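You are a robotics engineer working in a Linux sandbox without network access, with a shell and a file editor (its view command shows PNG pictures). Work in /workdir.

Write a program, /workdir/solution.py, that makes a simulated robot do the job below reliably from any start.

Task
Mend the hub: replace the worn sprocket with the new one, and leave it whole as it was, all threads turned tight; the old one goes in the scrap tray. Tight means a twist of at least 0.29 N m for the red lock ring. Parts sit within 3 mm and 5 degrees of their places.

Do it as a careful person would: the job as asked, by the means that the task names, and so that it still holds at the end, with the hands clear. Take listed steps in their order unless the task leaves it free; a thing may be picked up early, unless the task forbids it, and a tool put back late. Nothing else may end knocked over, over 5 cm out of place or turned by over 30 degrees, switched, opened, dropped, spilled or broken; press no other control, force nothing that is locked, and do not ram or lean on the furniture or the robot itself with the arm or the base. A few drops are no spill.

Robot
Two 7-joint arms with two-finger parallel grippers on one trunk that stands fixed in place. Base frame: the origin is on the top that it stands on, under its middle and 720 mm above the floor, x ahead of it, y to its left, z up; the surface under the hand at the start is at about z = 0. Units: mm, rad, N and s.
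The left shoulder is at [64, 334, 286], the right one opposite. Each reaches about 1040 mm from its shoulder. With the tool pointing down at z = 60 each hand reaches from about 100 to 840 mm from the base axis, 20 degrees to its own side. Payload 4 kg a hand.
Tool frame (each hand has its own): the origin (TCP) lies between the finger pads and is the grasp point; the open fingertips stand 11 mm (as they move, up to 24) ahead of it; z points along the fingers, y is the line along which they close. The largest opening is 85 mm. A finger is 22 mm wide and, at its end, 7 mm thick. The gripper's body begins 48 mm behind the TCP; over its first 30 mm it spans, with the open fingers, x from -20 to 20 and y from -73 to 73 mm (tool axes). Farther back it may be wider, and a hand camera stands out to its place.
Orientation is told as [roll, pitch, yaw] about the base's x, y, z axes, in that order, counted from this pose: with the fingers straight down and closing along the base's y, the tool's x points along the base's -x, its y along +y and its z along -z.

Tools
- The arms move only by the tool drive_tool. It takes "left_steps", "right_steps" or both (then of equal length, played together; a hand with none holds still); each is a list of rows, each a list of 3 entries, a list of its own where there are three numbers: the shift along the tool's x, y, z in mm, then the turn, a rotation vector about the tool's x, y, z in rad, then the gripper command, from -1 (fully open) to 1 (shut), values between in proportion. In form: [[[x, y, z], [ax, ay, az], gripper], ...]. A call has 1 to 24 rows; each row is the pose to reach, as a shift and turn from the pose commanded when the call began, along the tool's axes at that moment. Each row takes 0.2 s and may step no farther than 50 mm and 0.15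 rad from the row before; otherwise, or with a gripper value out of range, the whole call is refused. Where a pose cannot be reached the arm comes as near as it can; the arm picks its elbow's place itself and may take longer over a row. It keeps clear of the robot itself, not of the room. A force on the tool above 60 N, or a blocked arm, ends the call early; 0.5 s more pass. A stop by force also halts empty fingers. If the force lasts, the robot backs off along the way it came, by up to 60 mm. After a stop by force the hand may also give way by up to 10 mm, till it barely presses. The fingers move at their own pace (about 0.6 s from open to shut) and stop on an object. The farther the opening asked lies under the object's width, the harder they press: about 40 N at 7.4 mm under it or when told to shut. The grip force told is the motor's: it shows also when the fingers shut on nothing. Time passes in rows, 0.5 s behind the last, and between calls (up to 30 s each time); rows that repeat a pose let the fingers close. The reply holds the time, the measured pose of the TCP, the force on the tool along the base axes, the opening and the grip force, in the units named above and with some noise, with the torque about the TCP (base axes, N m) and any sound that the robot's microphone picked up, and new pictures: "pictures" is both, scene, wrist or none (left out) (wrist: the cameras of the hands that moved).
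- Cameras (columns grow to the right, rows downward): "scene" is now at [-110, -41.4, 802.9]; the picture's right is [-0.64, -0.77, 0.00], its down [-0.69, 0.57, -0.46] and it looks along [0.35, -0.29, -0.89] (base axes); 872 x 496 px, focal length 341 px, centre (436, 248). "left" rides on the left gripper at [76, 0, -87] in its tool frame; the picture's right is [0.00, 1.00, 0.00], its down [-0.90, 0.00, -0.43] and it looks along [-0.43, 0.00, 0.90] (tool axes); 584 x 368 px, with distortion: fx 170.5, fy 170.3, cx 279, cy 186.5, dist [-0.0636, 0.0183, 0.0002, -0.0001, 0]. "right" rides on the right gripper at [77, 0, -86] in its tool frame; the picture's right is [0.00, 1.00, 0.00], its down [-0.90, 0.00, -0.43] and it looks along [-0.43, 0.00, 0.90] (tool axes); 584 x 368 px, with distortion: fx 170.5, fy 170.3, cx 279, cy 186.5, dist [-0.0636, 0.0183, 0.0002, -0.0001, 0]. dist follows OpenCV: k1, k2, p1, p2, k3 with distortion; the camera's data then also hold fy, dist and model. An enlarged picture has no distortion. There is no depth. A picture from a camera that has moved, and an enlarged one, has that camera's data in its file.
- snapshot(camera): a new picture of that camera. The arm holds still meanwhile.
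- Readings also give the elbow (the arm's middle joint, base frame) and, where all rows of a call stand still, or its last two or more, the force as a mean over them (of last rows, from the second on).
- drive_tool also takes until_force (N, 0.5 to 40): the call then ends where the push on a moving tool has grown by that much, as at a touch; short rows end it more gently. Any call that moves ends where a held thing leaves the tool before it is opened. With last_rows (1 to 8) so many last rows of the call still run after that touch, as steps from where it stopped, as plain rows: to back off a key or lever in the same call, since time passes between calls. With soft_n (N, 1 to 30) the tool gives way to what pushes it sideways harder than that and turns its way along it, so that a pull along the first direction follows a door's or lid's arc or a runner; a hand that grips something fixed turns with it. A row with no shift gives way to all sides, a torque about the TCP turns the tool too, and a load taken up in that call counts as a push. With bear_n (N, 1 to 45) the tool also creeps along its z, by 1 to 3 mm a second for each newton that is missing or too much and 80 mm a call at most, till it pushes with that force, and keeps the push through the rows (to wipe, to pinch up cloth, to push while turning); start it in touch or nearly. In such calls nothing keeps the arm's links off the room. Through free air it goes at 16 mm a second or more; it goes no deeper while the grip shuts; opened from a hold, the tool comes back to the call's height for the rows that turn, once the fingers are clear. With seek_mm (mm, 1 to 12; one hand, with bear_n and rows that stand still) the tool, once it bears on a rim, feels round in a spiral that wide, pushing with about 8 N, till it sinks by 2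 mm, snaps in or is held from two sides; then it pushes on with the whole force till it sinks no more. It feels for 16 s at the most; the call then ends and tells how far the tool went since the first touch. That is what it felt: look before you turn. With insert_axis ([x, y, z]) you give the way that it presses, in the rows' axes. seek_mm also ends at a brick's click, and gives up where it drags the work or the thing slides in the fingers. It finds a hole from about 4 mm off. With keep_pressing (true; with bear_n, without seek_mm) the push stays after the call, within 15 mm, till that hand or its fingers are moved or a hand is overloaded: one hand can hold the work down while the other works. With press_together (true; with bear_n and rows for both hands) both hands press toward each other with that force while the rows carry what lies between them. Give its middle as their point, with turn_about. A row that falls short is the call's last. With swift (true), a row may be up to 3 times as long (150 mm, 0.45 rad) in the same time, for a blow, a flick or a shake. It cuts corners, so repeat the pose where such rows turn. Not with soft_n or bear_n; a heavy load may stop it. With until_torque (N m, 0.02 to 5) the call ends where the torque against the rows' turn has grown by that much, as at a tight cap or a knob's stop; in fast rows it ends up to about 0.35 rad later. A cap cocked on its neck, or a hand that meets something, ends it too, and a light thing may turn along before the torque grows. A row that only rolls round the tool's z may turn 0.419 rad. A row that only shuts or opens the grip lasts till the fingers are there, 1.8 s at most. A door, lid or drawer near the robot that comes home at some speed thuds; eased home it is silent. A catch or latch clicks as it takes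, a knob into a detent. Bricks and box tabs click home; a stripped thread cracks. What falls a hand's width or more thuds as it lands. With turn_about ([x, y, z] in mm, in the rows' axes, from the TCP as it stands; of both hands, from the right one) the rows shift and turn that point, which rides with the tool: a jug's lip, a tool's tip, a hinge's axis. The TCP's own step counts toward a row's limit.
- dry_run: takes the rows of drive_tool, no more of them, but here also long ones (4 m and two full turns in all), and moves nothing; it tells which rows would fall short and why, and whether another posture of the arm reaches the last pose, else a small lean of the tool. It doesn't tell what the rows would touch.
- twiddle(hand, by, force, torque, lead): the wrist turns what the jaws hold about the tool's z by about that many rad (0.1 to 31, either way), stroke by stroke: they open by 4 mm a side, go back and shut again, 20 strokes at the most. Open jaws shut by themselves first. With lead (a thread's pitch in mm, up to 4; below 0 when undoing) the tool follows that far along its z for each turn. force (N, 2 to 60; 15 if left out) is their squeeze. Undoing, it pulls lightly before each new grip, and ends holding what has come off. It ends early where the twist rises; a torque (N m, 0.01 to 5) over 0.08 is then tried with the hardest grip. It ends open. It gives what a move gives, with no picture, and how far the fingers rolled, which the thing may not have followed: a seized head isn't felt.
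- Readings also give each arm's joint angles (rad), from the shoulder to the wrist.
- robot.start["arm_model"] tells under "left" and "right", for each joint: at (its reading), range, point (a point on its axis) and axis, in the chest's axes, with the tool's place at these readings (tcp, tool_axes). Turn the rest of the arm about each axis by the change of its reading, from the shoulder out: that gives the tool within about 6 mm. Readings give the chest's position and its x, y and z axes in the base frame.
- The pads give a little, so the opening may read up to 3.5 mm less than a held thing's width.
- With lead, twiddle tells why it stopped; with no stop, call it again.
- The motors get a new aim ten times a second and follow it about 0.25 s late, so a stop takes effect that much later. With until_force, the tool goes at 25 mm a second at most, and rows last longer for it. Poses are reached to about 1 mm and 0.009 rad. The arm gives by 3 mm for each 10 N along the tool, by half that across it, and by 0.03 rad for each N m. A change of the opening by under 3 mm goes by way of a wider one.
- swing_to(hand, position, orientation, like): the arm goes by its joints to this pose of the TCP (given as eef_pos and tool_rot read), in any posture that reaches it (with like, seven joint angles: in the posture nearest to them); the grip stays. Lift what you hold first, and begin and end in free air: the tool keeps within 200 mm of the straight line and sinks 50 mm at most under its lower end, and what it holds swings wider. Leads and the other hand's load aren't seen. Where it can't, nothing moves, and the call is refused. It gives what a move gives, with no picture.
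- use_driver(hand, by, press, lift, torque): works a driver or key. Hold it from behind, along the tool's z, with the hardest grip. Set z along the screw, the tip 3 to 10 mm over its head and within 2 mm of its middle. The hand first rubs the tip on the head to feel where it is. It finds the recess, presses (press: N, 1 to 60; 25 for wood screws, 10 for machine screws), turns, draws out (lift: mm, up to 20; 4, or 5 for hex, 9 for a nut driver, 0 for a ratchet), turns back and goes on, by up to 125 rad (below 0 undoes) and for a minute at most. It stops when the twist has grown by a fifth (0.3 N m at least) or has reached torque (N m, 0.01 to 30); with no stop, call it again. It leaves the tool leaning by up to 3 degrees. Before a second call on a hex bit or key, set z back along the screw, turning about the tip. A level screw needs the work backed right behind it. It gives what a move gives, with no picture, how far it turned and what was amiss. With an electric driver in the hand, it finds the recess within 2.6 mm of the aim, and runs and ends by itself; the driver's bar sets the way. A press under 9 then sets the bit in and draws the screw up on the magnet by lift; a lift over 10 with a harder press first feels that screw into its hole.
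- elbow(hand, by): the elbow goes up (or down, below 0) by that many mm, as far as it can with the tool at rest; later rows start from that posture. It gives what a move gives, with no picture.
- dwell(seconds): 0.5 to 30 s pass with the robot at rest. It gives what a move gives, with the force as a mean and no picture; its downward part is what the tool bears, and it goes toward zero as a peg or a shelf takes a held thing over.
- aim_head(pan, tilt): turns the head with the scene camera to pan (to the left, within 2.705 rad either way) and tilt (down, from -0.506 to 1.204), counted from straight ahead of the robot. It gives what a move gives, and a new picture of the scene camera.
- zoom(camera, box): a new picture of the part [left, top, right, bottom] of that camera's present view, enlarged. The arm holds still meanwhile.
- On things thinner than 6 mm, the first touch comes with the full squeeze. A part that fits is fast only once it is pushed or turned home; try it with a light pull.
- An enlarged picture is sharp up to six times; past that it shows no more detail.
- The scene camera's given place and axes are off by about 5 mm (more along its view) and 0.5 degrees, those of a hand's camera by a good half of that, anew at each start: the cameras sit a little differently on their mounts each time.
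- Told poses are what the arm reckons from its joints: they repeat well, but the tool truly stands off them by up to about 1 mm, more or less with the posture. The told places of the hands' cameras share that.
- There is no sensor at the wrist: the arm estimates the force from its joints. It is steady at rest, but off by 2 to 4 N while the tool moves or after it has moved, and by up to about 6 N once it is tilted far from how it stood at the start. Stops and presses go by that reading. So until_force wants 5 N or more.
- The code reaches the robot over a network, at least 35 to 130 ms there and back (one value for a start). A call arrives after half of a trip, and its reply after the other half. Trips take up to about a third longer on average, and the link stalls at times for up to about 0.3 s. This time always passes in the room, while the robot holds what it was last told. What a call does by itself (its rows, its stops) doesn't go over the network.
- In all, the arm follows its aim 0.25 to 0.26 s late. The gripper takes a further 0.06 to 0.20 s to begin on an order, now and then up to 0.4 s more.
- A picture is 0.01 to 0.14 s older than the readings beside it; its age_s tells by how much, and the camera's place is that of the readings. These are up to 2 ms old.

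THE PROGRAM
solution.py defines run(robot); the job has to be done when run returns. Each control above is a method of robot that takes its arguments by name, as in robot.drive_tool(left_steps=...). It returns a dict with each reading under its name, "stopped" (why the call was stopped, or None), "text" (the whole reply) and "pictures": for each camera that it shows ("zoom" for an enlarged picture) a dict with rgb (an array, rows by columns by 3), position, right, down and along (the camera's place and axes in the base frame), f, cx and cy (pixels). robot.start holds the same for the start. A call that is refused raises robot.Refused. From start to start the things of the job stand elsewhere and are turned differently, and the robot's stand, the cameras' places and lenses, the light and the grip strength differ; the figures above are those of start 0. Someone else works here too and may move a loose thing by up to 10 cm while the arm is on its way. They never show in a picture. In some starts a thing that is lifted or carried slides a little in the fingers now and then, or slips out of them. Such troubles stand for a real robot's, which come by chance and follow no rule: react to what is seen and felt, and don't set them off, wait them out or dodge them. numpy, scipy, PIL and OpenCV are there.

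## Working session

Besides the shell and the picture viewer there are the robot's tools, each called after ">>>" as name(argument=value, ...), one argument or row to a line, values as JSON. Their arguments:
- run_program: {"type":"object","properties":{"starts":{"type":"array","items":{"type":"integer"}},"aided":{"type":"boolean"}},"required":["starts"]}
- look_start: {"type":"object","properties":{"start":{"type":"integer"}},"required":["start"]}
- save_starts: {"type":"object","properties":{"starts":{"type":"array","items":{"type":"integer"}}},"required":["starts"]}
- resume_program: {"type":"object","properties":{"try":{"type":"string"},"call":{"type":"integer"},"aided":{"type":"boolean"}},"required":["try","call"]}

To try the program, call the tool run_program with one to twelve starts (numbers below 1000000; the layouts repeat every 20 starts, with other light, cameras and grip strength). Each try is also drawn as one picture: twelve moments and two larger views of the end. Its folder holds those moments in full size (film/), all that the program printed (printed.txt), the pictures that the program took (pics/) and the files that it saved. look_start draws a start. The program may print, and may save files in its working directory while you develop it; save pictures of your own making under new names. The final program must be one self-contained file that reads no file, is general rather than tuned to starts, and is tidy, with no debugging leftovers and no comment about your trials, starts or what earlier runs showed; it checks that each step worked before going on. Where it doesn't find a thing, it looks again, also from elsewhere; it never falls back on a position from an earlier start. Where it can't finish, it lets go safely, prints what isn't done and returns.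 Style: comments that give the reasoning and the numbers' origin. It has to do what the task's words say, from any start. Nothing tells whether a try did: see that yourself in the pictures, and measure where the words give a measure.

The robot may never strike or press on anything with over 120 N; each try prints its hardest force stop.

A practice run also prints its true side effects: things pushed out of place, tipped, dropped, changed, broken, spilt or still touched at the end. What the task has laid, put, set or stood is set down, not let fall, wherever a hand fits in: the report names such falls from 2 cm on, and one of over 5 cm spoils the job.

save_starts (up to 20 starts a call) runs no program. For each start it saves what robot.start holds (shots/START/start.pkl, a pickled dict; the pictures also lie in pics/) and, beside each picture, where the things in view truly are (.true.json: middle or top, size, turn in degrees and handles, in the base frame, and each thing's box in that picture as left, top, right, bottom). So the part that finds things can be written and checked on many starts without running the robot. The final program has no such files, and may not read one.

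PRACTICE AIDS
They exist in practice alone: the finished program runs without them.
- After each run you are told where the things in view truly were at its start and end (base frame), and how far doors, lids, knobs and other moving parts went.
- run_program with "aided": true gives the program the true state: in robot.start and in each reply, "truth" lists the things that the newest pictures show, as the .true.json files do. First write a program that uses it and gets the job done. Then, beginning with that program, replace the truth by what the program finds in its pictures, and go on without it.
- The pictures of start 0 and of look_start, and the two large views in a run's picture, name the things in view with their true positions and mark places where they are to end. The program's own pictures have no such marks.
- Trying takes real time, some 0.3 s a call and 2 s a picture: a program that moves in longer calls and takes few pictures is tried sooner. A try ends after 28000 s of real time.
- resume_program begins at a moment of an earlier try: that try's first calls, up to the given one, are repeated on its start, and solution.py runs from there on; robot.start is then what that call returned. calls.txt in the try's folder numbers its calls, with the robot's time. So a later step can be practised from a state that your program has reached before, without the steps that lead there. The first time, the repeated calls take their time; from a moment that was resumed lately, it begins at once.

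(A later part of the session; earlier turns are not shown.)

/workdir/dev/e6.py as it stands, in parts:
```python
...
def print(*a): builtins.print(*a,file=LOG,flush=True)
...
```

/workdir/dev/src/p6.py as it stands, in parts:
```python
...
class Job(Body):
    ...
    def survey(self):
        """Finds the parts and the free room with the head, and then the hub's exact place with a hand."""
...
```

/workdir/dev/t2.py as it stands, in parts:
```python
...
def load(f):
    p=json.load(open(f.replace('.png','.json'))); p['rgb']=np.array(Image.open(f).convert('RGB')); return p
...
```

```bash
cd /workdir/runs; grep -n "STEP screw" 012_start21/log.txt; awk '/STEP screw/{f=1} f' 012_start21/log.txt | head -150 | cut -c1-200
```

```text
243:STEP screw the lock ring on tight
STEP screw the lock ring on tight
take lock ring left [514.  331.7  23. ] yaw -150.0 tilt [0. 0.] 0.0 1
travel 49.2 [514.02 331.65 160.  ] 2 [-0.    0.5   0.    1.71  0.    0.94  2.62]
   #180 265.8 drive 1 l [587.1, 164.1, 164.3] [0.004, 0.525, 2.096] F [-1.5, -1.6, 1.0] Tz 0.14 w 83.1 0.1   
   #181 270.9 swing 0 l [513.9, 331.9, 160.1] [-0.005, -0.002, 0.522] F [-0.4, -2.2, 0.8] Tz -0.08 w 83.1 0.0 [-0.04  0.5  -0.04  1.71  0.02  0.93  2.61]  
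   #182 271.7 drive 1 l [514.1, 331.7, 160.0] [0.007, 0.004, 0.524] F [0.1, -1.7, 0.9] Tz -0.17 w 83.1 0.1   
   #183 273.1 drive 2 l [514.1, 331.7, 159.9] [0.007, 0.004, 0.524] F [-0.2, -1.4, 1.1] Tz -0.15 w 66.3 0.0   
   #184 zoom left
measure left lock ring [515.1 332.3  12.7] yaw -0.2 tilt [-3.3 -2.3] share 0.51 ERR [ 2.6  0.7 -3.3] yaw 0.0 true tilt 0
   #185 274.6 drive 4 l [514.7, 331.2, 49.7] [0.007, -0.068, 0.524] F [-0.9, -0.8, 0.9] Tz -0.03 w 66.3 0.0   
   #186 zoom left
measure left lock ring [515.  331.8  15. ] yaw -0.1 tilt [-0.1 -0.3] share 0.65 ERR [ 2.  -0.1 -1. ] yaw 0.0 true tilt 0
   #187 275.7 drive 2 l [515.1, 331.2, 37.2] [-0.005, -0.008, 0.524] F [-1.2, -0.8, 1.7] Tz -0.06 w 66.3 0.1   
   #188 276.5 drive 1 l [514.3, 332.4, 36.1] [0.0, 0.007, 0.515] F [-0.8, -1.8, 1.0] Tz -0.09 w 66.3 0.0   
   #189 277.3 drive 1 l [514.5, 331.3, 37.8] [0.005, -0.005, 0.524] F [-0.3, -1.2, 0.7] Tz 0.01 w 66.3 0.1   
   #190 278.9 drive 5 l [514.6, 331.2, 22.9] [-0.003, -0.002, 0.523] F [-1.4, -1.7, 1.8] Tz 0.0 w 66.3 0.1   
   #191 280.8 drive 2 l [514.6, 331.3, 23.1] [-0.005, -0.002, 0.523] F [-1.5, -1.6, 1.8] Tz 0.0 w 54.2 29.7   
width lock ring 54.2
way hub [600.4 139.1  93. ] yaw -0.2 tilt [0. 0.] 0.00011657280509631551
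   #193 283.1 drive 8 l [514.6, 331.7, 63.3] [-0.003, 0.004, 0.524] F [-0.8, -0.8, -1.6] Tz -0.11 w 54.2 29.4   
   #194 zoom left
load lock ring [515.3 330.9  55.8] yaw -0.1 tilt [ 0.3 -0.3] share 0.52 slid [ 0.85 -0.99 -0.4   0.32 -0.07 -0.  ] ERR [ 1.2 -1.1 -0.2] yaw 0.0 true tilt 0
   #195 286.6 drive 13 l [599.1, 139.3, 121.1] [-0.009, -0.004, 0.515] F [-0.6, 0.3, -0.9] Tz -0.15 w 54.2 29.9 [ 0.31  0.78 -0.04  1.31  0.03  1.05  2.27]  
   #196 zoom left
load lock ring [599.9 139.  113.7] yaw -0.6 tilt [-0.5 -0.2] share 0.58 slid [ 0.04  0.54  0.13  0.04 -0.17 -0.  ] ERR [ 2.  -1.  -0.3] yaw 0.0 true tilt 0
   #197 zoom left
aim chain guard [ 0.45 -0.33] share 0.63
   #198 287.6 drive 1 l [600.0, 138.7, 110.2] [-0.01, 0.009, 0.525] F [-0.4, 0.6, 0.8] Tz -0.02 w 54.2 30.0   
   #199 288.4 drive 1 l [600.1, 139.0, 110.6] [-0.01, 0.01, 0.525] F [-0.7, 0.5, 0.6] Tz 0.01 w 54.2 29.1   
   #200 290.2 drive 6 l [600.6, 139.5, 99.9] [-0.005, -0.002, 0.525] F [-2.8, -0.2, 6.1] Tz 0.06 w 54.2 30.2   
down [601.4 139.2  92.5] yaw -0.0 tilt [-0.2 -0.4] over goal -0.5
   #201 291.9 drive 2 l [600.6, 139.5, 99.8] [-0.005, -0.002, 0.525] F [-1.7, -0.7, 2.4] Tz 0.09 w 66.3 0.1   
   #202 293.1 drive 3 l [600.1, 139.4, 112.4] [-0.007, -0.002, 0.525] F [-0.3, -0.9, 0.7] Tz -0.12 w 66.3 0.1   
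   #203 294.1 drive 2 l [599.8, 140.4, 157.6] [-0.005, -0.002, 0.526] F [-0.6, -1.0, -0.5] Tz -0.06 w 66.3 0.1   
   #204 zoom left
measure left lock ring [601.4 138.6  92.1] yaw -0.2 tilt [-0.4 -0.5] share 0.62 ERR [ 1.5 -1.4 -0.9] yaw 0.0 true tilt 0
travel 49.2 [600.45 139.08 160.  ] 2 [ 0.34  0.74  0.    1.24  0.    1.16 -1.91]
   #205 306.9 swing 0 l [600.2, 139.6, 160.0] [0.003, 0.0, -1.578] F [-0.2, -0.8, 0.3] Tz -0.09 w 66.3 0.1 [ 0.36  0.74  0.04  1.25 -0.03  1.15 -1.88]  
   #206 307.7 drive 1 l [600.5, 138.7, 160.1] [-0.005, -0.002, -1.569] F [-0.3, -0.7, 1.1] Tz -0.1 w 66.3 0.1   
   #207 308.7 drive 2 l [600.4, 138.7, 160.0] [-0.005, -0.002, -1.569] F [0.1, -0.5, 1.0] Tz -0.16 w 66.3 0.1   
   #208 309.5 drive 1 l [600.5, 139.2, 139.2] [0.005, 0.0, -1.578] F [-1.6, -0.5, 1.7] Tz -0.03 w 66.3 0.1   
   #209 zoom left
measure left chain guard [600.7 139.1  71.2] yaw -0.4 tilt [-0.1 -0.1] share 0.71 ERR [ 0.7 -0.9 -0.3] yaw -0.4 true tilt 0
   #210 310.7 drive 2 l [600.8, 139.3, 115.2] [-0.003, -0.002, -1.569] F [-1.2, -1.2, 1.2] Tz -0.04 w 66.3 0.1   
   #211 312.3 drive 5 l [600.6, 139.0, 98.5] [-0.005, 0.007, -1.578] F [0.3, -0.8, 2.5] Tz -0.01 w 66.3 0.1   
   #212 313.1 drive 1 l [601.2, 138.9, 100.1] [0.005, 0.0, -1.569] F [0.0, -0.8, 0.9] Tz -0.02 w 66.3 0.1   
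   #213 313.9 drive 1 l [600.3, 138.8, 98.7] [-0.003, -0.002, -1.578] F [-0.8, -1.0, 1.1] Tz 0.04 w 66.3 0.0   
   #214 314.7 drive 1 l [600.8, 139.5, 99.4] [0.003, -0.002, -1.573] F [-1.2, -1.7, 1.2] Tz -0.1 w 66.3 0.0   
   #215 315.9 drive 2 l [600.7, 139.4, 98.7] [0.002, -0.002, -1.573] F [-0.7, -1.5, 1.8] Tz -0.1 w 54.2 8.5   
width lock ring 54.2
   #216 320.4 drive 15 l [600.3, 139.4, 97.6] [0.0, -0.007, 0.311] F [-0.5, -1.2, 0.8] Tz -0.04 w 54.2 8.6 [-0.17  1.16 -1.23  1.3   1.08  1.38  1.82]  
   #217 321.6 drive 2 l [601.4, 139.5, 97.3] [0.0, -0.005, 0.312] F [0.2, -0.8, 0.9] Tz -0.07 w 65.9 0.1   
   #218 325.6 drive 11 l [600.6, 139.3, 98.1] [0.005, 0.002, -1.567] F [-1.8, -0.5, 0.8] Tz 0.05 w 65.9 0.0 [ 0.85  1.03  1.1   1.35 -0.92  1.3  -1.3 ]  
   #219 326.4 drive 1 l [600.7, 139.4, 97.7] [-0.006, 0.0, -1.58] F [-0.8, -0.2, 0.5] Tz -0.03 w 65.9 0.1   
   #220 327.2 drive 1 l [600.5, 138.3, 98.3] [0.005, -0.007, -1.579] F [-1.0, 0.3, 0.4] Tz -0.04 w 65.9 0.1   
   #221 328.0 drive 1 l [600.8, 139.5, 97.5] [0.003, 0.002, -1.571] F [-1.0, -1.2, 0.7] Tz -0.04 w 65.9 0.1   
   #222 329.2 drive 2 l [600.8, 139.5, 98.0] [-0.005, 0.0, -1.571] F [-2.0, -0.8, 1.9] Tz -0.08 w 56.2 13.4   
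width lock ring 56.2
   #223 333.4 drive 15 l [600.7, 139.6, 96.7] [0.005, 0.003, 0.302] F [-3.8, -1.9, 1.3] Tz -0.01 w 55.8 12.6 [-0.11  1.06 -1.02  1.28  0.9   1.27  1.92]  
   #224 334.6 drive 2 l [601.8, 139.6, 96.8] [0.005, 0.004, 0.31] F [-0.4, -0.4, 0.9] Tz -0.05 w 65.9 0.0   
   #225 338.6 drive 11 l [601.4, 139.0, 96.8] [0.002, 0.002, -1.565] F [-0.7, 0.3, 1.0] Tz -0.02 w 65.9 0.2 [ 0.85  1.05  1.12  1.34 -0.93  1.31 -1.3 ]  
   #226 339.4 drive 1 l [600.0, 139.3, 96.6] [0.0, 0.002, -1.578] F [-0.3, 0.2, 0.6] Tz -0.15 w 65.9 0.0   
   #227 340.2 drive 1 l [601.4, 139.7, 97.9] [0.0, 0.003, -1.578] F [-0.9, 0.5, 0.3] Tz -0.12 w 65.9 0.0   
   #228 341.0 drive 1 l [600.0, 139.1, 96.5] [0.0, 0.002, -1.578] F [-0.4, 0.3, 0.5] Tz -0.1 w 65.9 0.0   
   #229 342.4 drive 2 l [600.6, 139.2, 96.9] [0.0, -0.004, -1.571] F [-1.0, 0.0, 1.4] Tz -0.05 w 55.8 11.4   
width lock ring 55.8
   #230 346.6 drive 15 l [600.7, 139.5, 95.0] [0.0, 0.004, 0.311] F [-1.2, -1.2, 1.4] Tz -0.07 w 55.8 10.6 [-0.07  1.   -0.88  1.29  0.77  1.2   1.98]  
   #231 347.8 drive 2 l [600.2, 138.9, 95.3] [0.0, 0.002, 0.309] F [-0.2, -1.9, 0.4] Tz 0.01 w 65.9 0.0   
   #232 352.0 drive 12 l [600.8, 138.2, 95.3] [-0.001, -0.002, -1.569] F [-0.5, -0.5, 2.2] Tz 0.04 w 65.9 0.1 [ 0.79  0.97  0.93  1.34 -0.79  1.22 -1.38]  
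   #233 352.8 drive 1 l [600.6, 139.3, 96.0] [-0.004, -0.002, -1.573] F [0.1, -2.1, 1.6] Tz -0.19 w 65.9 0.1   
   #234 354.7 drive 2 l [600.6, 140.3, 95.9] [-0.002, -0.002, -1.579] F [-0.6, -1.2, 1.5] Tz -0.02 w 55.4 18.3   
width lock ring 55.4
   #235 359.9 drive 23 l [601.5, 139.6, 95.9] [-0.002, 0.002, -2.946] F [1.5, -2.4, 0.7] Tz 0.01 w 55.0 18.0 [ 0.66  0.88  0.63  1.33 -0.53  1.1  -0.16]  
   #236 365.1 drive 23 l [600.8, 139.3, 95.8] [-0.002, 0.005, 1.976] F [0.6, -3.4, 1.5] Tz -0.02 w 54.2 16.9 [ 0.48  0.82  0.28  1.33 -0.24  1.02  1.  ]  
   #237 370.3 drive 23 l [601.0, 139.6, 95.4] [-0.002, -0.002, 0.607] F [2.0, -1.8, 1.6] Tz 0.02 w 54.2 15.9 [ 0.3   0.82 -0.06  1.32  0.05  1.    2.16]  
   #238 371.5 drive 2 l [600.5, 139.7, 95.3] [0.002, 0.005, 0.606] F [-0.6, -1.8, 1.2] Tz 0.01 w 66.7 0.0   
   #239 375.7 drive 11 l [600.8, 139.6, 95.3] [-0.003, 0.0, -1.571] F [-1.7, -1.3, 0.8] Tz -0.04 w 66.7 0.1 [ 0.9   1.15  1.31  1.34 -1.1   1.44 -1.22]  
   #240 376.5 drive 1 l [600.5, 139.8, 94.8] [0.003, 0.002, -1.574] F [-1.1, -2.0, 1.0] Tz -0.01 w 66.7 0.1   
   #241 377.3 drive 1 l [600.9, 138.5, 95.0] [-0.005, 0.0, -1.574] F [-0.7, -1.3, 0.2] Tz -0.04 w 66.7 0.0   
   #242 378.1 drive 1 l [600.7, 139.2, 95.7] [0.004, 0.002, -1.574] F [-0.4, -0.8, -0.4] Tz 0.01 w 66.7 0.0   
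   #243 379.5 drive 2 l [600.7, 139.3, 95.8] [0.003, 0.002, -1.573] F [-1.0, -1.6, 0.6] Tz -0.01 w 55.0 20.0   
width lock ring 55.0
   #244 384.7 drive 23 l [600.9, 139.2, 95.4] [0.0, 0.004, -2.944] F [-0.6, 0.0, 0.8] Tz -0.05 w 55.0 19.1 [ 0.85  1.04  1.09  1.35 -0.92  1.29  0.08]  
   #245 389.9 drive 23 l [600.7, 139.4, 94.7] [-0.003, 0.002, 1.972] F [-0.6, -1.3, 1.2] Tz -0.02 w 55.0 18.7 [ 0.75  0.93  0.83  1.34 -0.7   1.16  1.31]  
   #246 395.1 drive 23 l [600.5, 139.2, 94.1] [-0.002, -0.002, 0.604] F [-1.1, -0.2, 1.5] Tz 0.05 w 54.2 18.1 [ 0.61  0.86  0.53  1.33 -0.45  1.06  2.52]  
   #247 396.3 drive 2 l [600.5, 139.3, 94.2] [-0.002, -0.002, 0.604] F [-0.3, -0.6, 1.7] Tz -0.05 w 65.9 0.0   
   #248 400.7 drive 11 l [599.9, 138.9, 93.8] [0.007, -0.001, -1.569] F [-0.6, -1.0, 0.3] Tz -0.04 w 65.9 0.1 [ 0.91  1.16  1.33  1.36 -1.12  1.44 -1.2 ]  
   #249 401.5 drive 1 l [601.3, 139.3, 93.8] [-0.001, -0.004, -1.571] F [-0.4, -1.3, 0.5] Tz 0.0 w 65.9 0.1   
   #250 402.3 drive 1 l [600.5, 139.4, 95.3] [-0.004, 0.003, -1.58] F [-0.5, -1.2, 0.1] Tz 0.01 w 65.9 0.0   
   #251 403.1 drive 1 l [600.8, 138.8, 93.1] [-0.002, -0.003, -1.571] F [-0.9, -0.6, 1.0] Tz -0.06 w 65.9 0.1   
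   #252 405.0 drive 2 l [600.6, 138.7, 93.0] [-0.002, -0.003, -1.571] F [0.1, -1.1, 0.7] Tz -0.12 w 55.4 18.1   
width lock ring 55.4
   #253 410.2 drive 23 l [600.0, 139.1, 92.2] [-0.003, -0.003, -2.937] F [-4.5, -1.3, 1.1] Tz 0.02 w 55.4 17.1 [ 0.86  1.06  1.13  1.34 -0.96  1.32  0.08]  
   #254 415.4 drive 23 l [600.7, 139.6, 91.7] [-0.002, -0.004, 1.978] F [-1.7, 1.4, 1.1] Tz -0.09 w 55.4 17.4 [ 0.77  0.96  0.87  1.34 -0.74  1.18  1.33]  
   #255 421.5 drive 23 l [601.0, 139.5, 91.6] [-0.002, -0.004, 0.791] F [-2.9, 1.0, 1.6] Tz -0.37 w 55.4 16.6 [ 0.65  0.88  0.61  1.34 -0.52  1.08  2.38] stopped in row 21 (left hand): the torque grew
   #256 422.7 drive 2 l [601.1, 139.3, 91.8] [-0.002, -0.004, 0.799] F [0.0, -1.6, 0.6] Tz -0.11 w 66.3 0.0   
   #261 429.0 drive 2 l [601.0, 139.5, 91.7] [-0.002, -0.004, 0.799] F [0.7, -2.1, 0.7] Tz -0.09 w 55.4 29.4   
width lock ring 55.4
   #262 429.8 drive 1 l [601.0, 139.5, 91.6] [-0.002, -0.002, 0.796] F [-0.1, -1.3, 0.1] Tz 0.01 w 55.4 29.4   
   #266 433.9 drive 1 l [601.0, 139.5, 91.6] [-0.002, -0.002, 0.775] F [-2.7, -0.1, 0.8] Tz 0.27 w 55.0 29.1   
   #270 438.0 drive 1 l [601.0, 139.5, 91.6] [-0.002, -0.002, 0.756] F [0.6, -0.9, 0.6] Tz -0.11 w 55.0 29.4   
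   #274 442.1 drive 1 l [601.0, 139.5, 91.6] [-0.002, -0.002, 0.737] F [-1.0, -0.1, 0.8] Tz 0.18 w 55.0 29.0   
   #278 446.2 drive 1 l [601.0, 139.5, 91.6] [0.0, -0.002, 0.719] F [-2.9, 0.3, 2.6] Tz 0.62 w 55.0 29.0   
   #282 450.3 drive 1 l [601.0, 139.5, 91.6] [0.0, -0.002, 0.7] F [-1.6, -0.9, 0.2] Tz 0.66 w 55.0 29.6   
   #286 454.4 drive 1 l [601.0, 139.5, 91.6] [-0.002, -0.002, 0.681] F [-0.6, -2.5, 0.9] Tz 0.19 w 55.0 28.9   
   #290 458.5 drive 1 l [601.0, 139.5, 91.6] [0.0, -0.002, 0.663] F [-1.4, -2.4, 2.8] Tz 0.88 w 55.0 29.4   
   #294 462.6 drive 1 l [601.0, 139.5, 91.6] [0.0, -0.001, 0.646] F [-2.3, -0.6, 0.4] Tz 0.54 w 55.0 29.8   
   #304 473.7 drive 2 l [601.1, 139.4, 91.6] [0.0, -0.002, 0.62] F [-1.4, -1.0, -0.4] Tz -0.07 w 65.9 0.1   
twist 0.365
   #311 481.3 drive 2 l [601.0, 139.5, 91.6] [0.0, -0.002, 0.62] F [-1.0, -1.1, 0.0] Tz -0.05 w 65.9 0.0   
   #312 485.7 drive 11 l [601.2, 139.6, 91.8] [0.007, 0.003, -1.572] F [-0.6, -0.8, 0.5] Tz -0.03 w 65.9 0.1 [ 0.91  1.17  1.35  1.35 -1.13  1.45 -1.2 ]  
   #313 486.5 drive 1 l [600.8, 139.1, 93.9] [-0.003, 0.002, -1.576] F [-0.8, -1.0, 0.2] Tz -0.14 w 65.9 0.0   
   #314 487.9 drive 2 l [600.8, 138.9, 94.1] [-0.002, 0.002, -1.574] F [-0.9, -1.5, 1.8] Tz -0.02 w 55.8 24.1   
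width lock ring 55.8
   #315 488.9 drive 23 l [600.8, 139.0, 94.0] [-0.002, 0.002, -1.606] F [0.0, -0.7, 0.6] Tz -0.5 w 56.2 24.6 [ 0.9   1.16  1.33  1.34 -1.12  1.45 -1.17] stopped in row 2 (left hand): the torque grew b
   #316 490.3 drive 2 l [600.8, 139.0, 93.9] [0.0, 0.001, -1.595] F [-0.8, 0.2, 1.2] Tz -0.08 w 65.9 0.0   
   #321 496.6 drive 2 l [600.8, 139.0, 94.0] [0.0, 0.0, -1.594] F [0.4, -1.6, 0.4] Tz -0.08 w 56.2 29.7   
width lock ring 56.2
   #322 497.4 drive 1 l [600.8, 139.0, 93.9] [-0.002, 0.0, -1.597] F [0.1, -0.9, 0.0] Tz 0.21 w 56.2 29.4   
   #326 501.5 drive 1 l [600.8, 139.1, 93.6] [-0.002, 0.0, -1.616] F [-0.5, -2.4, 1.0] Tz 0.47 w 56.2 30.0   
   #330 505.8 drive 1 l [600.5, 139.3, 93.5] [-0.004, 0.002, -1.639] F [1.3, -1.7, 0.2] Tz 0.2 w 56.2 29.0   
   #334 509.9 drive 1 l [600.5, 139.4, 93.8] [-0.002, 0.002, -1.657] F [-0.9, -0.9, 0.7] Tz 0.17 w 56.2 29.8   
   #338 514.7 drive 1 l [600.5, 139.4, 93.6] [-0.003, 0.002, -1.683] F [1.0, -1.4, -0.1] Tz 0.03 w 56.2 29.4   
   #342 518.8 drive 1 l [600.6, 139.6, 94.3] [-0.004, 0.0, -1.697] F [-0.4, -1.5, 0.0] Tz 0.31 w 56.2 29.8   
   #346 522.9 drive 1 l [600.6, 139.8, 94.8] [-0.003, 0.002, -1.717] F [-0.3, -1.5, 0.8] Tz 0.27 w 56.2 29.3   
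   #350 527.0 drive 1 l [600.8, 139.5, 95.0] [-0.004, 0.004, -1.74] F [-2.6, 0.4, -0.7] Tz 0.32 w 55.8 29.6   
   #354 531.8 drive 1 l [600.7, 139.3, 94.6] [-0.004, 0.002, -1.768] F [1.3, -0.5, 0.5] Tz -0.09 w 55.8 29.5   
   #358 535.9 drive 1 l [600.7, 139.3, 94.2] [-0.003, 0.002, -1.784] F [0.0, -2.0, 0.6] Tz 0.14 w 55.8 28.4   
   #362 540.0 drive 1 l [600.7, 139.2, 93.9] [-0.004, 0.0, -1.806] F [-1.5, -1.4, 2.1] Tz 0.21 w 55.4 28.0   
   #366 544.9 drive 1 l [600.6, 139.2, 93.7] [-0.005, 0.0, -1.831] F [-1.2, -1.0, 1.2] Tz 0.13 w 55.4 28.0   
   #370 549.0 drive 1 l [600.8, 139.4, 94.2] [-0.003, 0.0, -1.844] F [-0.8, -0.3, 0.4] Tz -0.01 w 55.0 27.0   
   #374 553.8 drive 1 l [600.8, 139.4, 94.6] [-0.006, 0.0, -1.873] F [-1.2, -1.0, 1.6] Tz 0.08 w 55.0 26.7   
   #384 564.9 drive 2 l [600.8, 139.3, 94.2] [-0.004, 0.0, -1.871] F [-0.5, -1.5, 1.0] Tz 0.01 w 65.5 0.1   
twist -0.2783333333333334
   #391 572.5 drive 2 l [600.8, 139.3, 94.1] [-0.004, 0.0, -1.871] F [-0.1, -1.7, 0.6] Tz -0.03 w 65.5 0.1   
   #392 573.4 drive 1 l [600.6, 139.4, 94.3] [0.0, 0.002, -1.573] F [-0.6, -1.1, 2.0] Tz -0.18 w 65.5 0.1   
   #393 574.2 drive 1 l [600.6, 139.4, 94.3] [-0.002, 0.002, -1.576] F [-0.6, -0.8, 1.7] Tz -0.12 w 65.5 0.1   
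   #394 575.0 drive 1 l [600.6, 138.3, 93.4] [-0.002, 0.002, -1.576] F [-0.6, -0.8, 1.8] Tz -0.07 w 65.5 0.1   
   #395 575.8 drive 1 l [600.7, 139.4, 94.5] [0.002, -0.009, -1.576] F [-0.6, -1.7, 1.3] Tz -0.09 w 65.5 0.1   
   #396 577.2 drive 2 l [600.6, 139.3, 94.6] [0.002, -0.009, -1.576] F [-1.6, -2.2, 2.7] Tz 0.08 w 55.8 21.4   
width lock ring 55.8
   #397 579.8 drive 23 l [601.0, 140.4, 94.5] [0.002, -0.007, -1.941] F [-0.5, -1.5, 0.4] Tz -0.07 w 54.2 18.3 [ 0.9   1.15  1.32  1.35 -1.11  1.44 -0.83] stopped in row 8 (left hand): the torque grew
   #398 581.0 drive 2 l [601.1, 140.9, 94.5] [0.002, -0.007, -1.939] F [-0.8, -0.2, 0.5] Tz -0.04 w 65.5 0.1   
   #403 587.1 drive 2 l [601.1, 140.9, 94.5] [0.002, -0.007, -1.936] F [0.5, -2.6, 1.3] Tz 0.29 w 54.2 29.5   
width lock ring 54.2
   #404 587.9 drive 1 l [601.1, 140.8, 94.5] [0.002, -0.007, -1.939] F [0.6, -2.4, 1.4] Tz 0.65 w 54.2 29.7   
   #408 592.0 drive 1 l [601.2, 140.9, 94.2] [0.002, -0.007, -1.956] F [-0.2, -1.0, 1.4] Tz 0.47 w 54.2 29.6   
   #412 596.1 drive 1 l [601.2, 140.9, 94.0] [0.002, -0.007, -1.974] F [-0.1, 0.7, 0.8] Tz 0.68 w 55.0 29.7   
   #416 600.2 drive 1 l [601.3, 140.8, 93.9] [0.002, -0.007, -1.993] F [1.3, -0.8, 0.4] Tz 0.53 w 55.0 29.5   
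   #420 604.3 drive 1 l [601.4, 140.9, 94.1] [0.002, -0.007, -2.013] F [-2.0, -1.5, 1.3] Tz 0.82 w 55.4 29.9   
```

```bash
cd /workdir/runs; cat 012_start21/printed.txt | tail -30; ls 012_start21/pics | wc -l; grep -n "TROUBLE\|STEP" 012_start{16,25,32}/log.txt | cut -c1-200
```

```text
trouble at 1017 s: the lock ring does not go tight
trouble at 1825 s: the lock ring does not go tight
The hub is mended.
time 1936
104
012_start16/log.txt:2:STEP find the parts
012_start16/log.txt:23:STEP bring the lock ring to the bench
012_start16/log.txt:98:STEP bring the chain guard to the bench
012_start16/log.txt:131:STEP bring the worn sprocket to the tray
012_start16/log.txt:149:TROUBLE stopped in row 8 (left hand): the held thing left the tool; the commanded pose is now the measured one
012_start16/log.txt:190:TROUBLE the worn sprocket has been moved
012_start16/log.txt:211:TROUBLE the fingers missed the worn sprocket
012_start16/log.txt:233:TROUBLE the fingers missed the worn sprocket
012_start16/log.txt:238:TROUBLE no hand can bring the worn sprocket to the tray
012_start16/log.txt:243:TROUBLE no hand can bring the worn sprocket to the tray
012_start16/log.txt:248:TROUBLE no hand can bring the worn sprocket to the tray
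012_start25/log.txt:2:STEP find the parts
012_start25/log.txt:50:TROUBLE the chain guard is nowhere to be seen
012_start25/log.txt:71:STEP bring the lock ring to the bench
012_start25/log.txt:143:STEP bring the chain guard to the bench
012_start25/log.txt:163:TROUBLE the right hand has no clear way
012_start25/log.txt:204:STEP bring the worn sprocket to the tray
012_start25/log.txt:207:TROUBLE the right hand has no clear way
012_start25/log.txt:240:TROUBLE no hand can bring the worn sprocket to the tray
012_start25/log.txt:250:TROUBLE no hand can bring the worn sprocket to the tray
012_start25/log.txt:260:TROUBLE no hand can bring the worn sprocket to the tray
012_start25/log.txt:270:TROUBLE no hand can bring the worn sprocket to the tray
012_start25/log.txt:280:TROUBLE no hand can bring the worn sprocket to the tray
012_start25/log.txt:290:TROUBLE no hand can bring the worn sprocket to the tray
012_start32/log.txt:2:STEP find the parts
012_start32/log.txt:23:STEP bring the lock ring to the bench
012_start32/log.txt:82:TROUBLE the lock ring cannot be brought to the bench in this grip
012_start32/log.txt:89:TROUBLE the left hand has no clear way
012_start32/log.txt:113:TROUBLE the lock ring cannot be brought to the bench in this grip
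012_start32/log.txt:120:TROUBLE the left hand has no clear way
012_start32/log.txt:126:TROUBLE the left hand has no clear way
012_start32/log.txt:151:TROUBLE the lock ring cannot be brought to the bench in this grip
012_start32/log.txt:174:TROUBLE the lock ring cannot be brought to the bench in this grip
```

```bash
cd /workdir/runs; f=$(ls 012_start21/pics/*true.json 2>/dev/null | tail -1); echo $f; ls 012_start21/pics | tail -5; python3 - <<E
import pickle,glob
s=pickle.load(open(glob.glob('/workdir/runs/010_start21/survey.pkl')[0],'rb'))
for t in s['start']['truth']: print(t)
print(s['start']['text'][:1500])
E
for i in 010_start2? 011_start3?; do echo -n "$i "; python3 -c "
import pickle
s=pickle.load(open('$i/survey.pkl','rb')); print(s.keys())" ; break; done; sed -n 131,252p 012_start16/log.txt | cut -c1-220
```

```text
241_zoom.png
857_zoom.json
857_zoom.png
863_zoom.json
863_zoom.png
{'name': 'new sprocket', 'centre': [789.0, 250.0, 21.0], 'size': [147.0, 147.0, 4.0], 'yaw': -158.0, 'tilt': 0, 'foot_top_z': [19.0, 23.0]}
{'name': 'black chain guard', 'centre': [600.0, 140.0, 67.0], 'size': [164.0, 164.0, 9.0], 'yaw': 180.0, 'tilt': 0, 'foot_top_z': [62.0, 71.0]}
{'name': 'red lock ring', 'centre': [600.0, 140.0, 79.0], 'size': [56.0, 56.0, 16.0], 'yaw': 180.0, 'tilt': 0, 'foot_top_z': [71.0, 87.0]}
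{'name': 'worn sprocket', 'centre': [600.0, 140.0, 60.0], 'size': [147.0, 147.0, 4.0], 'yaw': 180.0, 'tilt': 0, 'foot_top_z': [58.0, 62.0]}
{'name': 'scrap tray', 'top': [370.0, 110.0, 4.0], 'size': [188.0, 188.0], 'yaw': 180.0}
{'name': 'leaflet', 'centre': [564.0, -268.0, 133.0], 'size': [420.0, 193.0, 265.0], 'yaw': -169.0, 'tilt': 0, 'foot_top_z': [0.0, 265.0]}
{'name': 'scrap tray', 'centre': [370.0, 110.0, 13.0], 'size': [200.0, 200.0, 25.0], 'yaw': 180.0, 'tilt': 0, 'foot_top_z': [0.0, 25.0]}
time: 0.0
left_eef_pos: [448.8, 382.3, 332.8]
left_tool_rot: [0.002, -0.004, -0.002]
left_force: [0.0, 0.0, 0.0]
left_wrist_torque: [0.0, 0.0, 0.0]
left_gripper_width: 85.0
left_gripper_force: 0.1
left_joint angles: [0.592, 0.253, 0.948, 1.578, -0.208, 1.414, -2.766]
left_elbow: [155.9, 275.1, 691.9]
right_eef_pos: [451.6, -86.1, 335.9]
right_tool_rot: [0.0, 0.0, -0.001]
right_force: [0.0, 0.0, 0.0]
right_wrist_torque: [0.0, 0.0, 0.0]
right_gripper_width: 85.0
right_gripper_force: 0.2
right_joint angles: [0.3, 0.393, -0.398, 1.306, 0.15, 1.471, 2.456]
right_elbow: [212.9, -288.9, 676.1]
chest position: [-0.0, -0.0, 285.7]
chest axes: [[1.0, -0.0004, 0.0], [0.0004, 1.0, 0.0], [0.0, 0.0, 1.0]]
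head pan, tilt: [0.197, 0.911]
010_start20 dict_keys(['survey', 'state', 'start', 'zoom'])
STEP bring the worn sprocket to the tray
take worn sprocket left [585.1  65.4  76.9] yaw 60.5 tilt [14.1 24.9] 0.0 1
travel 48.7 [585.08  65.38 260.  ] 2 [ 0.73  0.85  0.    1.16  0.53  1.29 -1.98]
   #101 170.8 drive 5 l [842.5, 241.3, 257.3] [-0.017, 0.534, 2.435] F [0.7, 2.2, -0.7] Tz -0.13 w 83.2 0.1   
   #102 179.3 swing 0 l [585.3, 65.4, 259.7] [0.0, 0.52, -2.091] F [0.9, 0.4, 0.3] Tz -0.08 w 83.2 0.1 [ 0.74  0.77  0.03  1.    0.49  1.5  -1.83]  
   #103 180.5 drive 3 l [585.2, 65.3, 160.6] [0.0, 0.529, -2.08] F [0.0, 1.6, 1.7] Tz -0.07 w 83.2 0.0   
   #104 181.4 drive 2 l [584.9, 65.4, 160.1] [-0.002, 0.527, -2.082] F [0.0, 1.0, 1.7] Tz -0.03 w 79.2 0.0   
   #105 zoom left
measure left worn sprocket [598.9  89.7  61.5] yaw 0.6 tilt [-0.2  0.5] share 0.90 ERR [-1.1 -0.3 -0.5] yaw 0.6 true tilt 0
   #106 182.6 drive 2 l [585.7, 65.6, 106.5] [-0.002, 0.529, -2.082] F [1.4, 2.8, 0.4] Tz -0.02 w 79.2 0.0   
   #107 zoom left
measure left worn sprocket [598.8  90.1  61.3] yaw 0.5 tilt [-0.1  0.5] share 0.82 ERR [-1.2  0.1 -0.7] yaw 0.5 true tilt 0
   #108 183.7 drive 2 l [585.0, 66.1, 84.1] [0.0, 0.522, -2.089] F [0.1, 0.7, 2.5] Tz -0.07 w 79.2 0.1   
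   #109 184.9 drive 3 l [585.3, 66.5, 77.1] [0.0, 0.52, -2.087] F [0.8, 1.5, 3.2] Tz -0.06 w 79.2 0.0   
   #110 186.6 drive 2 l [586.3, 66.7, 78.6] [0.0, 0.523, -2.084] F [3.1, 0.4, 3.9] Tz -0.11 w 68.0 22.7   
width worn sprocket 68.0
way tray [361.5  60.3   8. ] yaw 0.0 tilt [0. 0.] 0.0014450533492936567
   #112 189.1 drive 8 l [585.8, 64.6, 120.0] [0.012, 0.518, -2.08] F [0.2, 1.3, 0.2] Tz -0.12 w 0.0 2.4  stopped in row 8 (left hand): the held thing left the tool; the commanded pose is now the  
TROUBLE stopped in row 8 (left hand): the held thing left the tool; the commanded pose is now the measured one
   #113 190.7 drive 2 l [585.8, 64.6, 120.4] [0.012, 0.518, -2.08] F [0.9, 0.7, -0.1] Tz -0.01 w 79.6 0.1   
   #114 192.8 drive 4 l [585.8, 64.9, 160.4] [0.012, 0.518, -2.08] F [0.9, 0.9, 0.2] Tz -0.01 w 79.6 0.0   
   #115 zoom left
measure left worn sprocket [597.   86.3  92.6] yaw 1.4 tilt [-0.5 -3. ] share 0.22 ERR [-3.  -3.6 30.6] yaw 1.4 true tilt 0
   #116 snapshot left
   #117 zoom left
measure left worn sprocket [600.   90.7  34.1] yaw 22.7 tilt [-4.2  4.8] share 0.22 ERR [  0.2   0.5 -27.9] yaw 22.7 true tilt 0
   #118 zoom left
measure left worn sprocket [624.2  59.9  99.4] yaw 11.0 tilt [-11.   -8.8] share 0.19 ERR [ 24.6 -29.8  37.5] yaw 11.0 true tilt 0
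   #119 zoom left
measure left worn sprocket [539.5  97.3  24.1] yaw 54.4 tilt [-12.6   3. ] share 0.15 ERR [-60.1   7.2 -37.8] yaw -5.6 true tilt 0
   #120 zoom left
measure left worn sprocket [540.7 162.8 113.6] yaw 21.1 tilt [-4.7  9.6] share 0.13 ERR [-59.2  72.4  51.6] yaw 21.1 true tilt 0
   #121 zoom left
measure left worn sprocket [707.8 -18.1   9.2] yaw 59.6 tilt [-2.2  3.1] share 0.21 ERR [ 107.9 -108.2  -52.8] yaw -0.4 true tilt 0
   #122 zoom left
measure left worn sprocket [707.7  17.9 101.6] yaw 13.4 tilt [1.  1.5] share 0.16 ERR [107.6 -72.2  39.6] yaw 13.4 true tilt 0
travel 49.2 [290.84 209.15 480.44] 2 [ 0.39 -0.1  -0.07  1.4  -0.01  1.85  2.67]
   #123 208.2 swing 0 l [290.4, 209.2, 480.3] [0.005, 0.004, 0.004] F [1.3, 0.5, 0.2] Tz -0.03 w 79.6 0.1 [ 0.4  -0.1  -0.07  1.39 -0.    1.85  2.67]  
   #124 209.1 drive 1 l [291.6, 209.3, 480.4] [-0.005, 0.003, -0.005] F [-0.1, 0.3, 0.0] Tz -0.11 w 79.6 0.0   
   #125 snapshot scene
   #126 zoom scene
measure scene worn sprocket [815.6 -35.6   4. ] yaw 43.8 tilt [0. 0.] share 0.00 ERR [ 215.6 -125.6  -58. ] yaw -16.2 true tilt 0
   #127 zoom scene
measure scene worn sprocket [749.4 -33.5  62. ] yaw 44.4 tilt [0. 0.] share 0.00 ERR [ 149.4 -123.5    0. ] yaw -15.6 true tilt 0
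   #128 zoom scene
measure scene worn sprocket [864.5 219.3   4. ] yaw 19.1 tilt [0. 0.] share 0.47 ERR [264.5 129.3 -58. ] yaw 19.1 true tilt 0
take worn sprocket left [838.7 210.3  18.9] yaw 19.1 tilt [27.1  9.4] 0.0 1
travel 49.2 [838.67 210.33 160.  ] 2 [ 0.26  1.    0.    0.86  0.37  0.88 -0.78]
   #129 220.8 swing 0 l [839.1, 210.6, 159.8] [-0.002, 0.522, -2.812] F [-0.1, 1.7, 0.9] Tz -0.12 w 79.6 0.1 [ 0.27  1.    0.03  0.85  0.34  0.88 -0.75]  
   #130 221.8 drive 1 l [838.2, 209.8, 160.3] [0.002, 0.527, -2.803] F [-0.3, 2.3, 0.1] Tz -0.16 w 79.6 0.2   
   #131 222.8 drive 2 l [838.1, 209.9, 160.0] [0.002, 0.527, -2.803] F [0.4, 1.5, 0.3] Tz -0.08 w 79.6 0.0   
   #132 zoom left
measure left worn sprocket [864.3 223.4  22.8] yaw 19.9 tilt [-3.8  3.6] share 0.42 ERR [264.4 133.3 -39.2] yaw 19.9 true tilt 0
   #133 224.3 drive 4 l [838.0, 214.8, 66.9] [0.092, 0.564, -2.744] F [-0.7, 1.7, 0.5] Tz -0.18 w 79.6 0.0   
   #134 zoom left
measure left worn sprocket [853.3 213.2  14.1] yaw 19.7 tilt [-8.1  4.1] share 0.26 ERR [253.6 123.  -47.9] yaw 19.7 true tilt 0
   #135 snapshot left
   #136 zoom left
measure left worn sprocket [912.5 231.1  15.8] yaw 19.4 tilt [0.7 0.4] share 0.51 ERR [312.4 141.1 -46.2] yaw 19.4 true tilt 0
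TROUBLE the worn sprocket has been moved
   #137 225.8 drive 2 l [837.6, 214.9, 66.6] [0.093, 0.562, -2.746] F [-0.8, 2.0, -0.2] Tz -0.19 w 79.6 0.1   
   #138 230.1 drive 10 l [837.9, 214.8, 159.9] [0.094, 0.564, -2.745] F [0.2, 1.6, -0.8] Tz -0.16 w 79.6 0.0 [ 0.24  0.94  0.01  1.    0.37  0.72 -0.83]  
   #139 zoom left
measure left worn sprocket [911.4 230.4  22.1] yaw 19.2 tilt [0.  6.4] share 0.46 ERR [311.4 140.1 -39.9] yaw 19.2 true tilt 0
take worn sprocket left [885.6 223.   37.9] yaw 22.6 tilt [27.   3.9] -1.0 1
travel 49.2 [885.56 223.01 160.  ] 2 [-0.02  1.23 -1.    0.56  1.21  1.18 -0.87]
   #140 233.5 swing 0 l [885.4, 223.0, 159.8] [0.12, 0.484, -2.747] F [0.0, 1.3, -0.1] Tz -0.17 w 79.6 0.1 [ 0.    1.23 -0.92  0.55  1.13  1.14 -0.86]  
   #141 234.3 drive 1 l [885.5, 223.2, 159.7] [0.118, 0.485, -2.747] F [-0.2, 1.3, -0.1] Tz -0.18 w 79.6 0.0   
   #142 235.3 drive 2 l [885.5, 223.2, 159.7] [0.118, 0.485, -2.747] F [-0.1, 1.2, 0.1] Tz -0.18 w 79.6 0.1   
   #143 zoom left
measure left worn sprocket [914.6 230.5  22.4] yaw 20.2 tilt [-3.8  2.9] share 0.43 ERR [314.7 140.3 -39.6] yaw 20.2 true tilt 0
   #144 236.9 drive 4 l [887.1, 221.5, 66.4] [0.086, 0.564, -2.745] F [0.8, 2.0, 0.3] Tz -0.21 w 79.6 0.0   
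   #145 zoom left
measure left worn sprocket [914.2 231.   14.8] yaw 20.1 tilt [-6.9  2.6] share 0.50 ERR [314.4 140.9 -47.2] yaw 20.1 true tilt 0
   #146 238.3 drive 3 l [887.6, 222.5, 33.9] [0.103, 0.621, -2.74] F [0.4, 1.8, 0.7] Tz -0.08 w 79.6 0.0   
   #147 239.0 drive 1 l [886.4, 222.7, 33.8] [0.101, 0.62, -2.742] F [0.6, 1.4, 0.8] Tz -0.06 w 79.6 0.0   
   #148 239.9 drive 1 l [887.7, 221.4, 34.1] [0.103, 0.62, -2.74] F [-0.2, 2.4, 0.6] Tz -0.21 w 79.6 0.0   
   #149 241.1 drive 3 l [886.4, 222.8, 26.5] [0.103, 0.62, -2.74] F [0.2, 1.9, 0.6] Tz -0.21 w 79.6 0.2   
   #150 243.3 drive 2 l [887.3, 223.7, 33.0] [0.108, 0.63, -2.733] F [-0.6, 3.1, 6.2] Tz -0.1 w 0.0 13.1   
width worn sprocket 0.0
TROUBLE the fingers missed the worn sprocket
   #151 245.4 drive 2 l [887.0, 224.1, 33.0] [0.11, 0.628, -2.733] F [1.1, 2.3, -0.5] Tz -0.21 w 79.2 0.0   
   #152 251.0 drive 13 l [886.8, 221.6, 154.1] [0.105, 0.621, -2.736] F [-0.1, 3.1, -1.0] Tz -0.3 w 79.2 0.0 [-0.01  1.16 -0.8   0.79  1.24  0.97 -1.1 ]  
   #153 zoom left
measure left worn sprocket [923.2 213.8  22.4] yaw 21.0 tilt [-6.5  1. ] share 0.41 ERR [323.5 123.8 -39.6] yaw 21.0 true tilt 0
take worn sprocket left [900.5 231.4  34.5] yaw -41.4 tilt [ 27.7 -19. ] 0.0 1
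travel 48.7 [900.48 231.36 260.  ] 2 [-0.01  1.13  0.    0.61 -0.44  0.91  0.89]
   #154 253.2 drive 3 l [887.4, 223.2, 266.3] [0.103, 0.62, -2.736] F [-0.6, 2.3, 1.0] Tz -0.36 w 79.2 0.1   
   #155 259.4 swing 0 l [901.0, 231.3, 260.0] [-0.064, 0.621, 2.424] F [-0.9, 1.6, -0.6] Tz -0.17 w 79.2 0.1 [-0.01  1.13 -0.02  0.29 -0.35  1.21  0.74]  
   #156 260.8 drive 3 l [900.4, 232.3, 160.6] [-0.078, 0.625, 2.417] F [0.5, 2.6, 0.5] Tz -0.21 w 79.2 0.0   
   #157 261.7 drive 2 l [900.5, 232.1, 160.5] [-0.078, 0.625, 2.416] F [0.9, 2.5, 0.0] Tz -0.19 w 79.2 0.1   
   #158 zoom left
measure left worn sprocket [923.8 212.3  24.1] yaw 20.4 tilt [-4.7  0.7] share 0.43 ERR [323.9 122.3 -37.9] yaw 20.4 true tilt 0
   #159 263.2 drive 4 l [902.2, 229.2, 66.8] [-0.052, 0.595, 2.421] F [-0.5, 2.5, 0.1] Tz -0.25 w 79.2 0.0   
   #160 zoom left
measure left worn sprocket [924.9 212.8  14.5] yaw 20.8 tilt [-7.9  2.3] share 0.53 ERR [325.2 122.7 -47.5] yaw 20.8 true tilt 0
   #161 264.6 drive 3 l [901.5, 231.5, 33.9] [-0.073, 0.651, 2.409] F [0.5, 2.7, 0.2] Tz -0.26 w 79.2 0.1   
   #162 265.3 drive 1 l [901.8, 230.8, 31.2] [-0.072, 0.662, 2.408] F [0.3, 2.6, -0.4] Tz -0.3 w 79.2 0.1   
   #163 266.1 drive 1 l [901.6, 229.9, 33.3] [-0.072, 0.651, 2.416] F [0.2, 3.0, -1.4] Tz -0.29 w 79.2 0.1   
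   #164 267.3 drive 3 l [902.7, 231.5, 24.9] [-0.072, 0.651, 2.418] F [0.6, 2.2, 0.3] Tz -0.2 w 79.2 0.1   
   #165 269.4 drive 2 l [904.6, 231.3, 32.9] [-0.079, 0.663, 2.407] F [-0.7, 3.1, 6.9] Tz -0.31 w 0.0 18.5   
width worn sprocket 0.0
TROUBLE the fingers missed the worn sprocket
   #166 271.7 drive 2 l [904.5, 231.0, 32.8] [-0.08, 0.665, 2.407] F [0.1, 2.5, -0.6] Tz -0.22 w 79.6 0.2   
   #167 277.4 drive 13 l [903.6, 231.5, 152.3] [-0.073, 0.658, 2.411] F [-0.6, 3.2, -1.7] Tz -0.25 w 79.6 0.0 [-0.05  1.14 -0.12  0.65 -0.36  0.84  0.91]  
   #168 zoom left
measure left worn sprocket [942.2 228.7  20.7] yaw 20.8 tilt [-5.4  1.1] share 0.45 ERR [342.4 138.7 -41.3] yaw 20.8 true tilt 0
TROUBLE no hand can bring the worn sprocket to the tray
   #169 278.6 drive 2 l [903.6, 231.4, 151.8] [-0.073, 0.658, 2.411] F [-0.5, 3.4, -1.7] Tz -0.23 w 79.6 0.0   
   #170 279.9 drive 2 l [903.3, 231.8, 172.5] [-0.075, 0.658, 2.411] F [0.2, 2.2, -0.9] Tz -0.17 w 79.6 0.1   
   #171 zoom left
measure left worn sprocket [942.3 228.2  21.6] yaw 20.7 tilt [-6.1  2.2] share 0.44 ERR [342.5 138.2 -40.4] yaw 20.7 true tilt 0
TROUBLE no hand can bring the worn sprocket to the tray
   #172 281.1 drive 2 l [903.5, 231.6, 171.9] [-0.073, 0.658, 2.411] F [0.7, 2.1, -0.9] Tz -0.13 w 79.6 0.0   
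   #173 282.7 drive 2 l [904.0, 231.9, 192.9] [-0.075, 0.658, 2.411] F [0.1, 3.2, -1.0] Tz -0.22 w 79.6 0.1   
   #174 zoom left
measure left worn sprocket [941.9 228.4  24.2] yaw 20.5 tilt [-5.4  2.4] share 0.39 ERR [342.1 138.3 -37.8] yaw 20.5 true tilt 0
TROUBLE no hand can bring the worn sprocket to the tray
   #175 284.0 drive 2 l [903.9, 231.9, 192.4] [-0.073, 0.658, 2.411] F [0.5, 2.9, -1.3] Tz -0.32 w 79.6 0.0   
   #176 285.4 drive 2 l [903.9, 232.1, 212.3] [-0.073, 0.658, 2.411] F [-0.2, 2.1, -1.2] Tz -0.14 w 79.6 0.0   
travel 49.2 [290.84 209.15 480.44] 2 [ 0.39 -0.1  -0.07  1.4  -0.01  1.85  2.67]
   #177 291.4 swing 0 l [291.1, 208.9, 480.7] [-0.005, 0.0, 0.002] F [0.9, 1.0, 0.1] Tz -0.06 w 79.6 0.1 [ 0.3  -0.1  -0.14  1.39 -0.02  1.84  2.69]  
```

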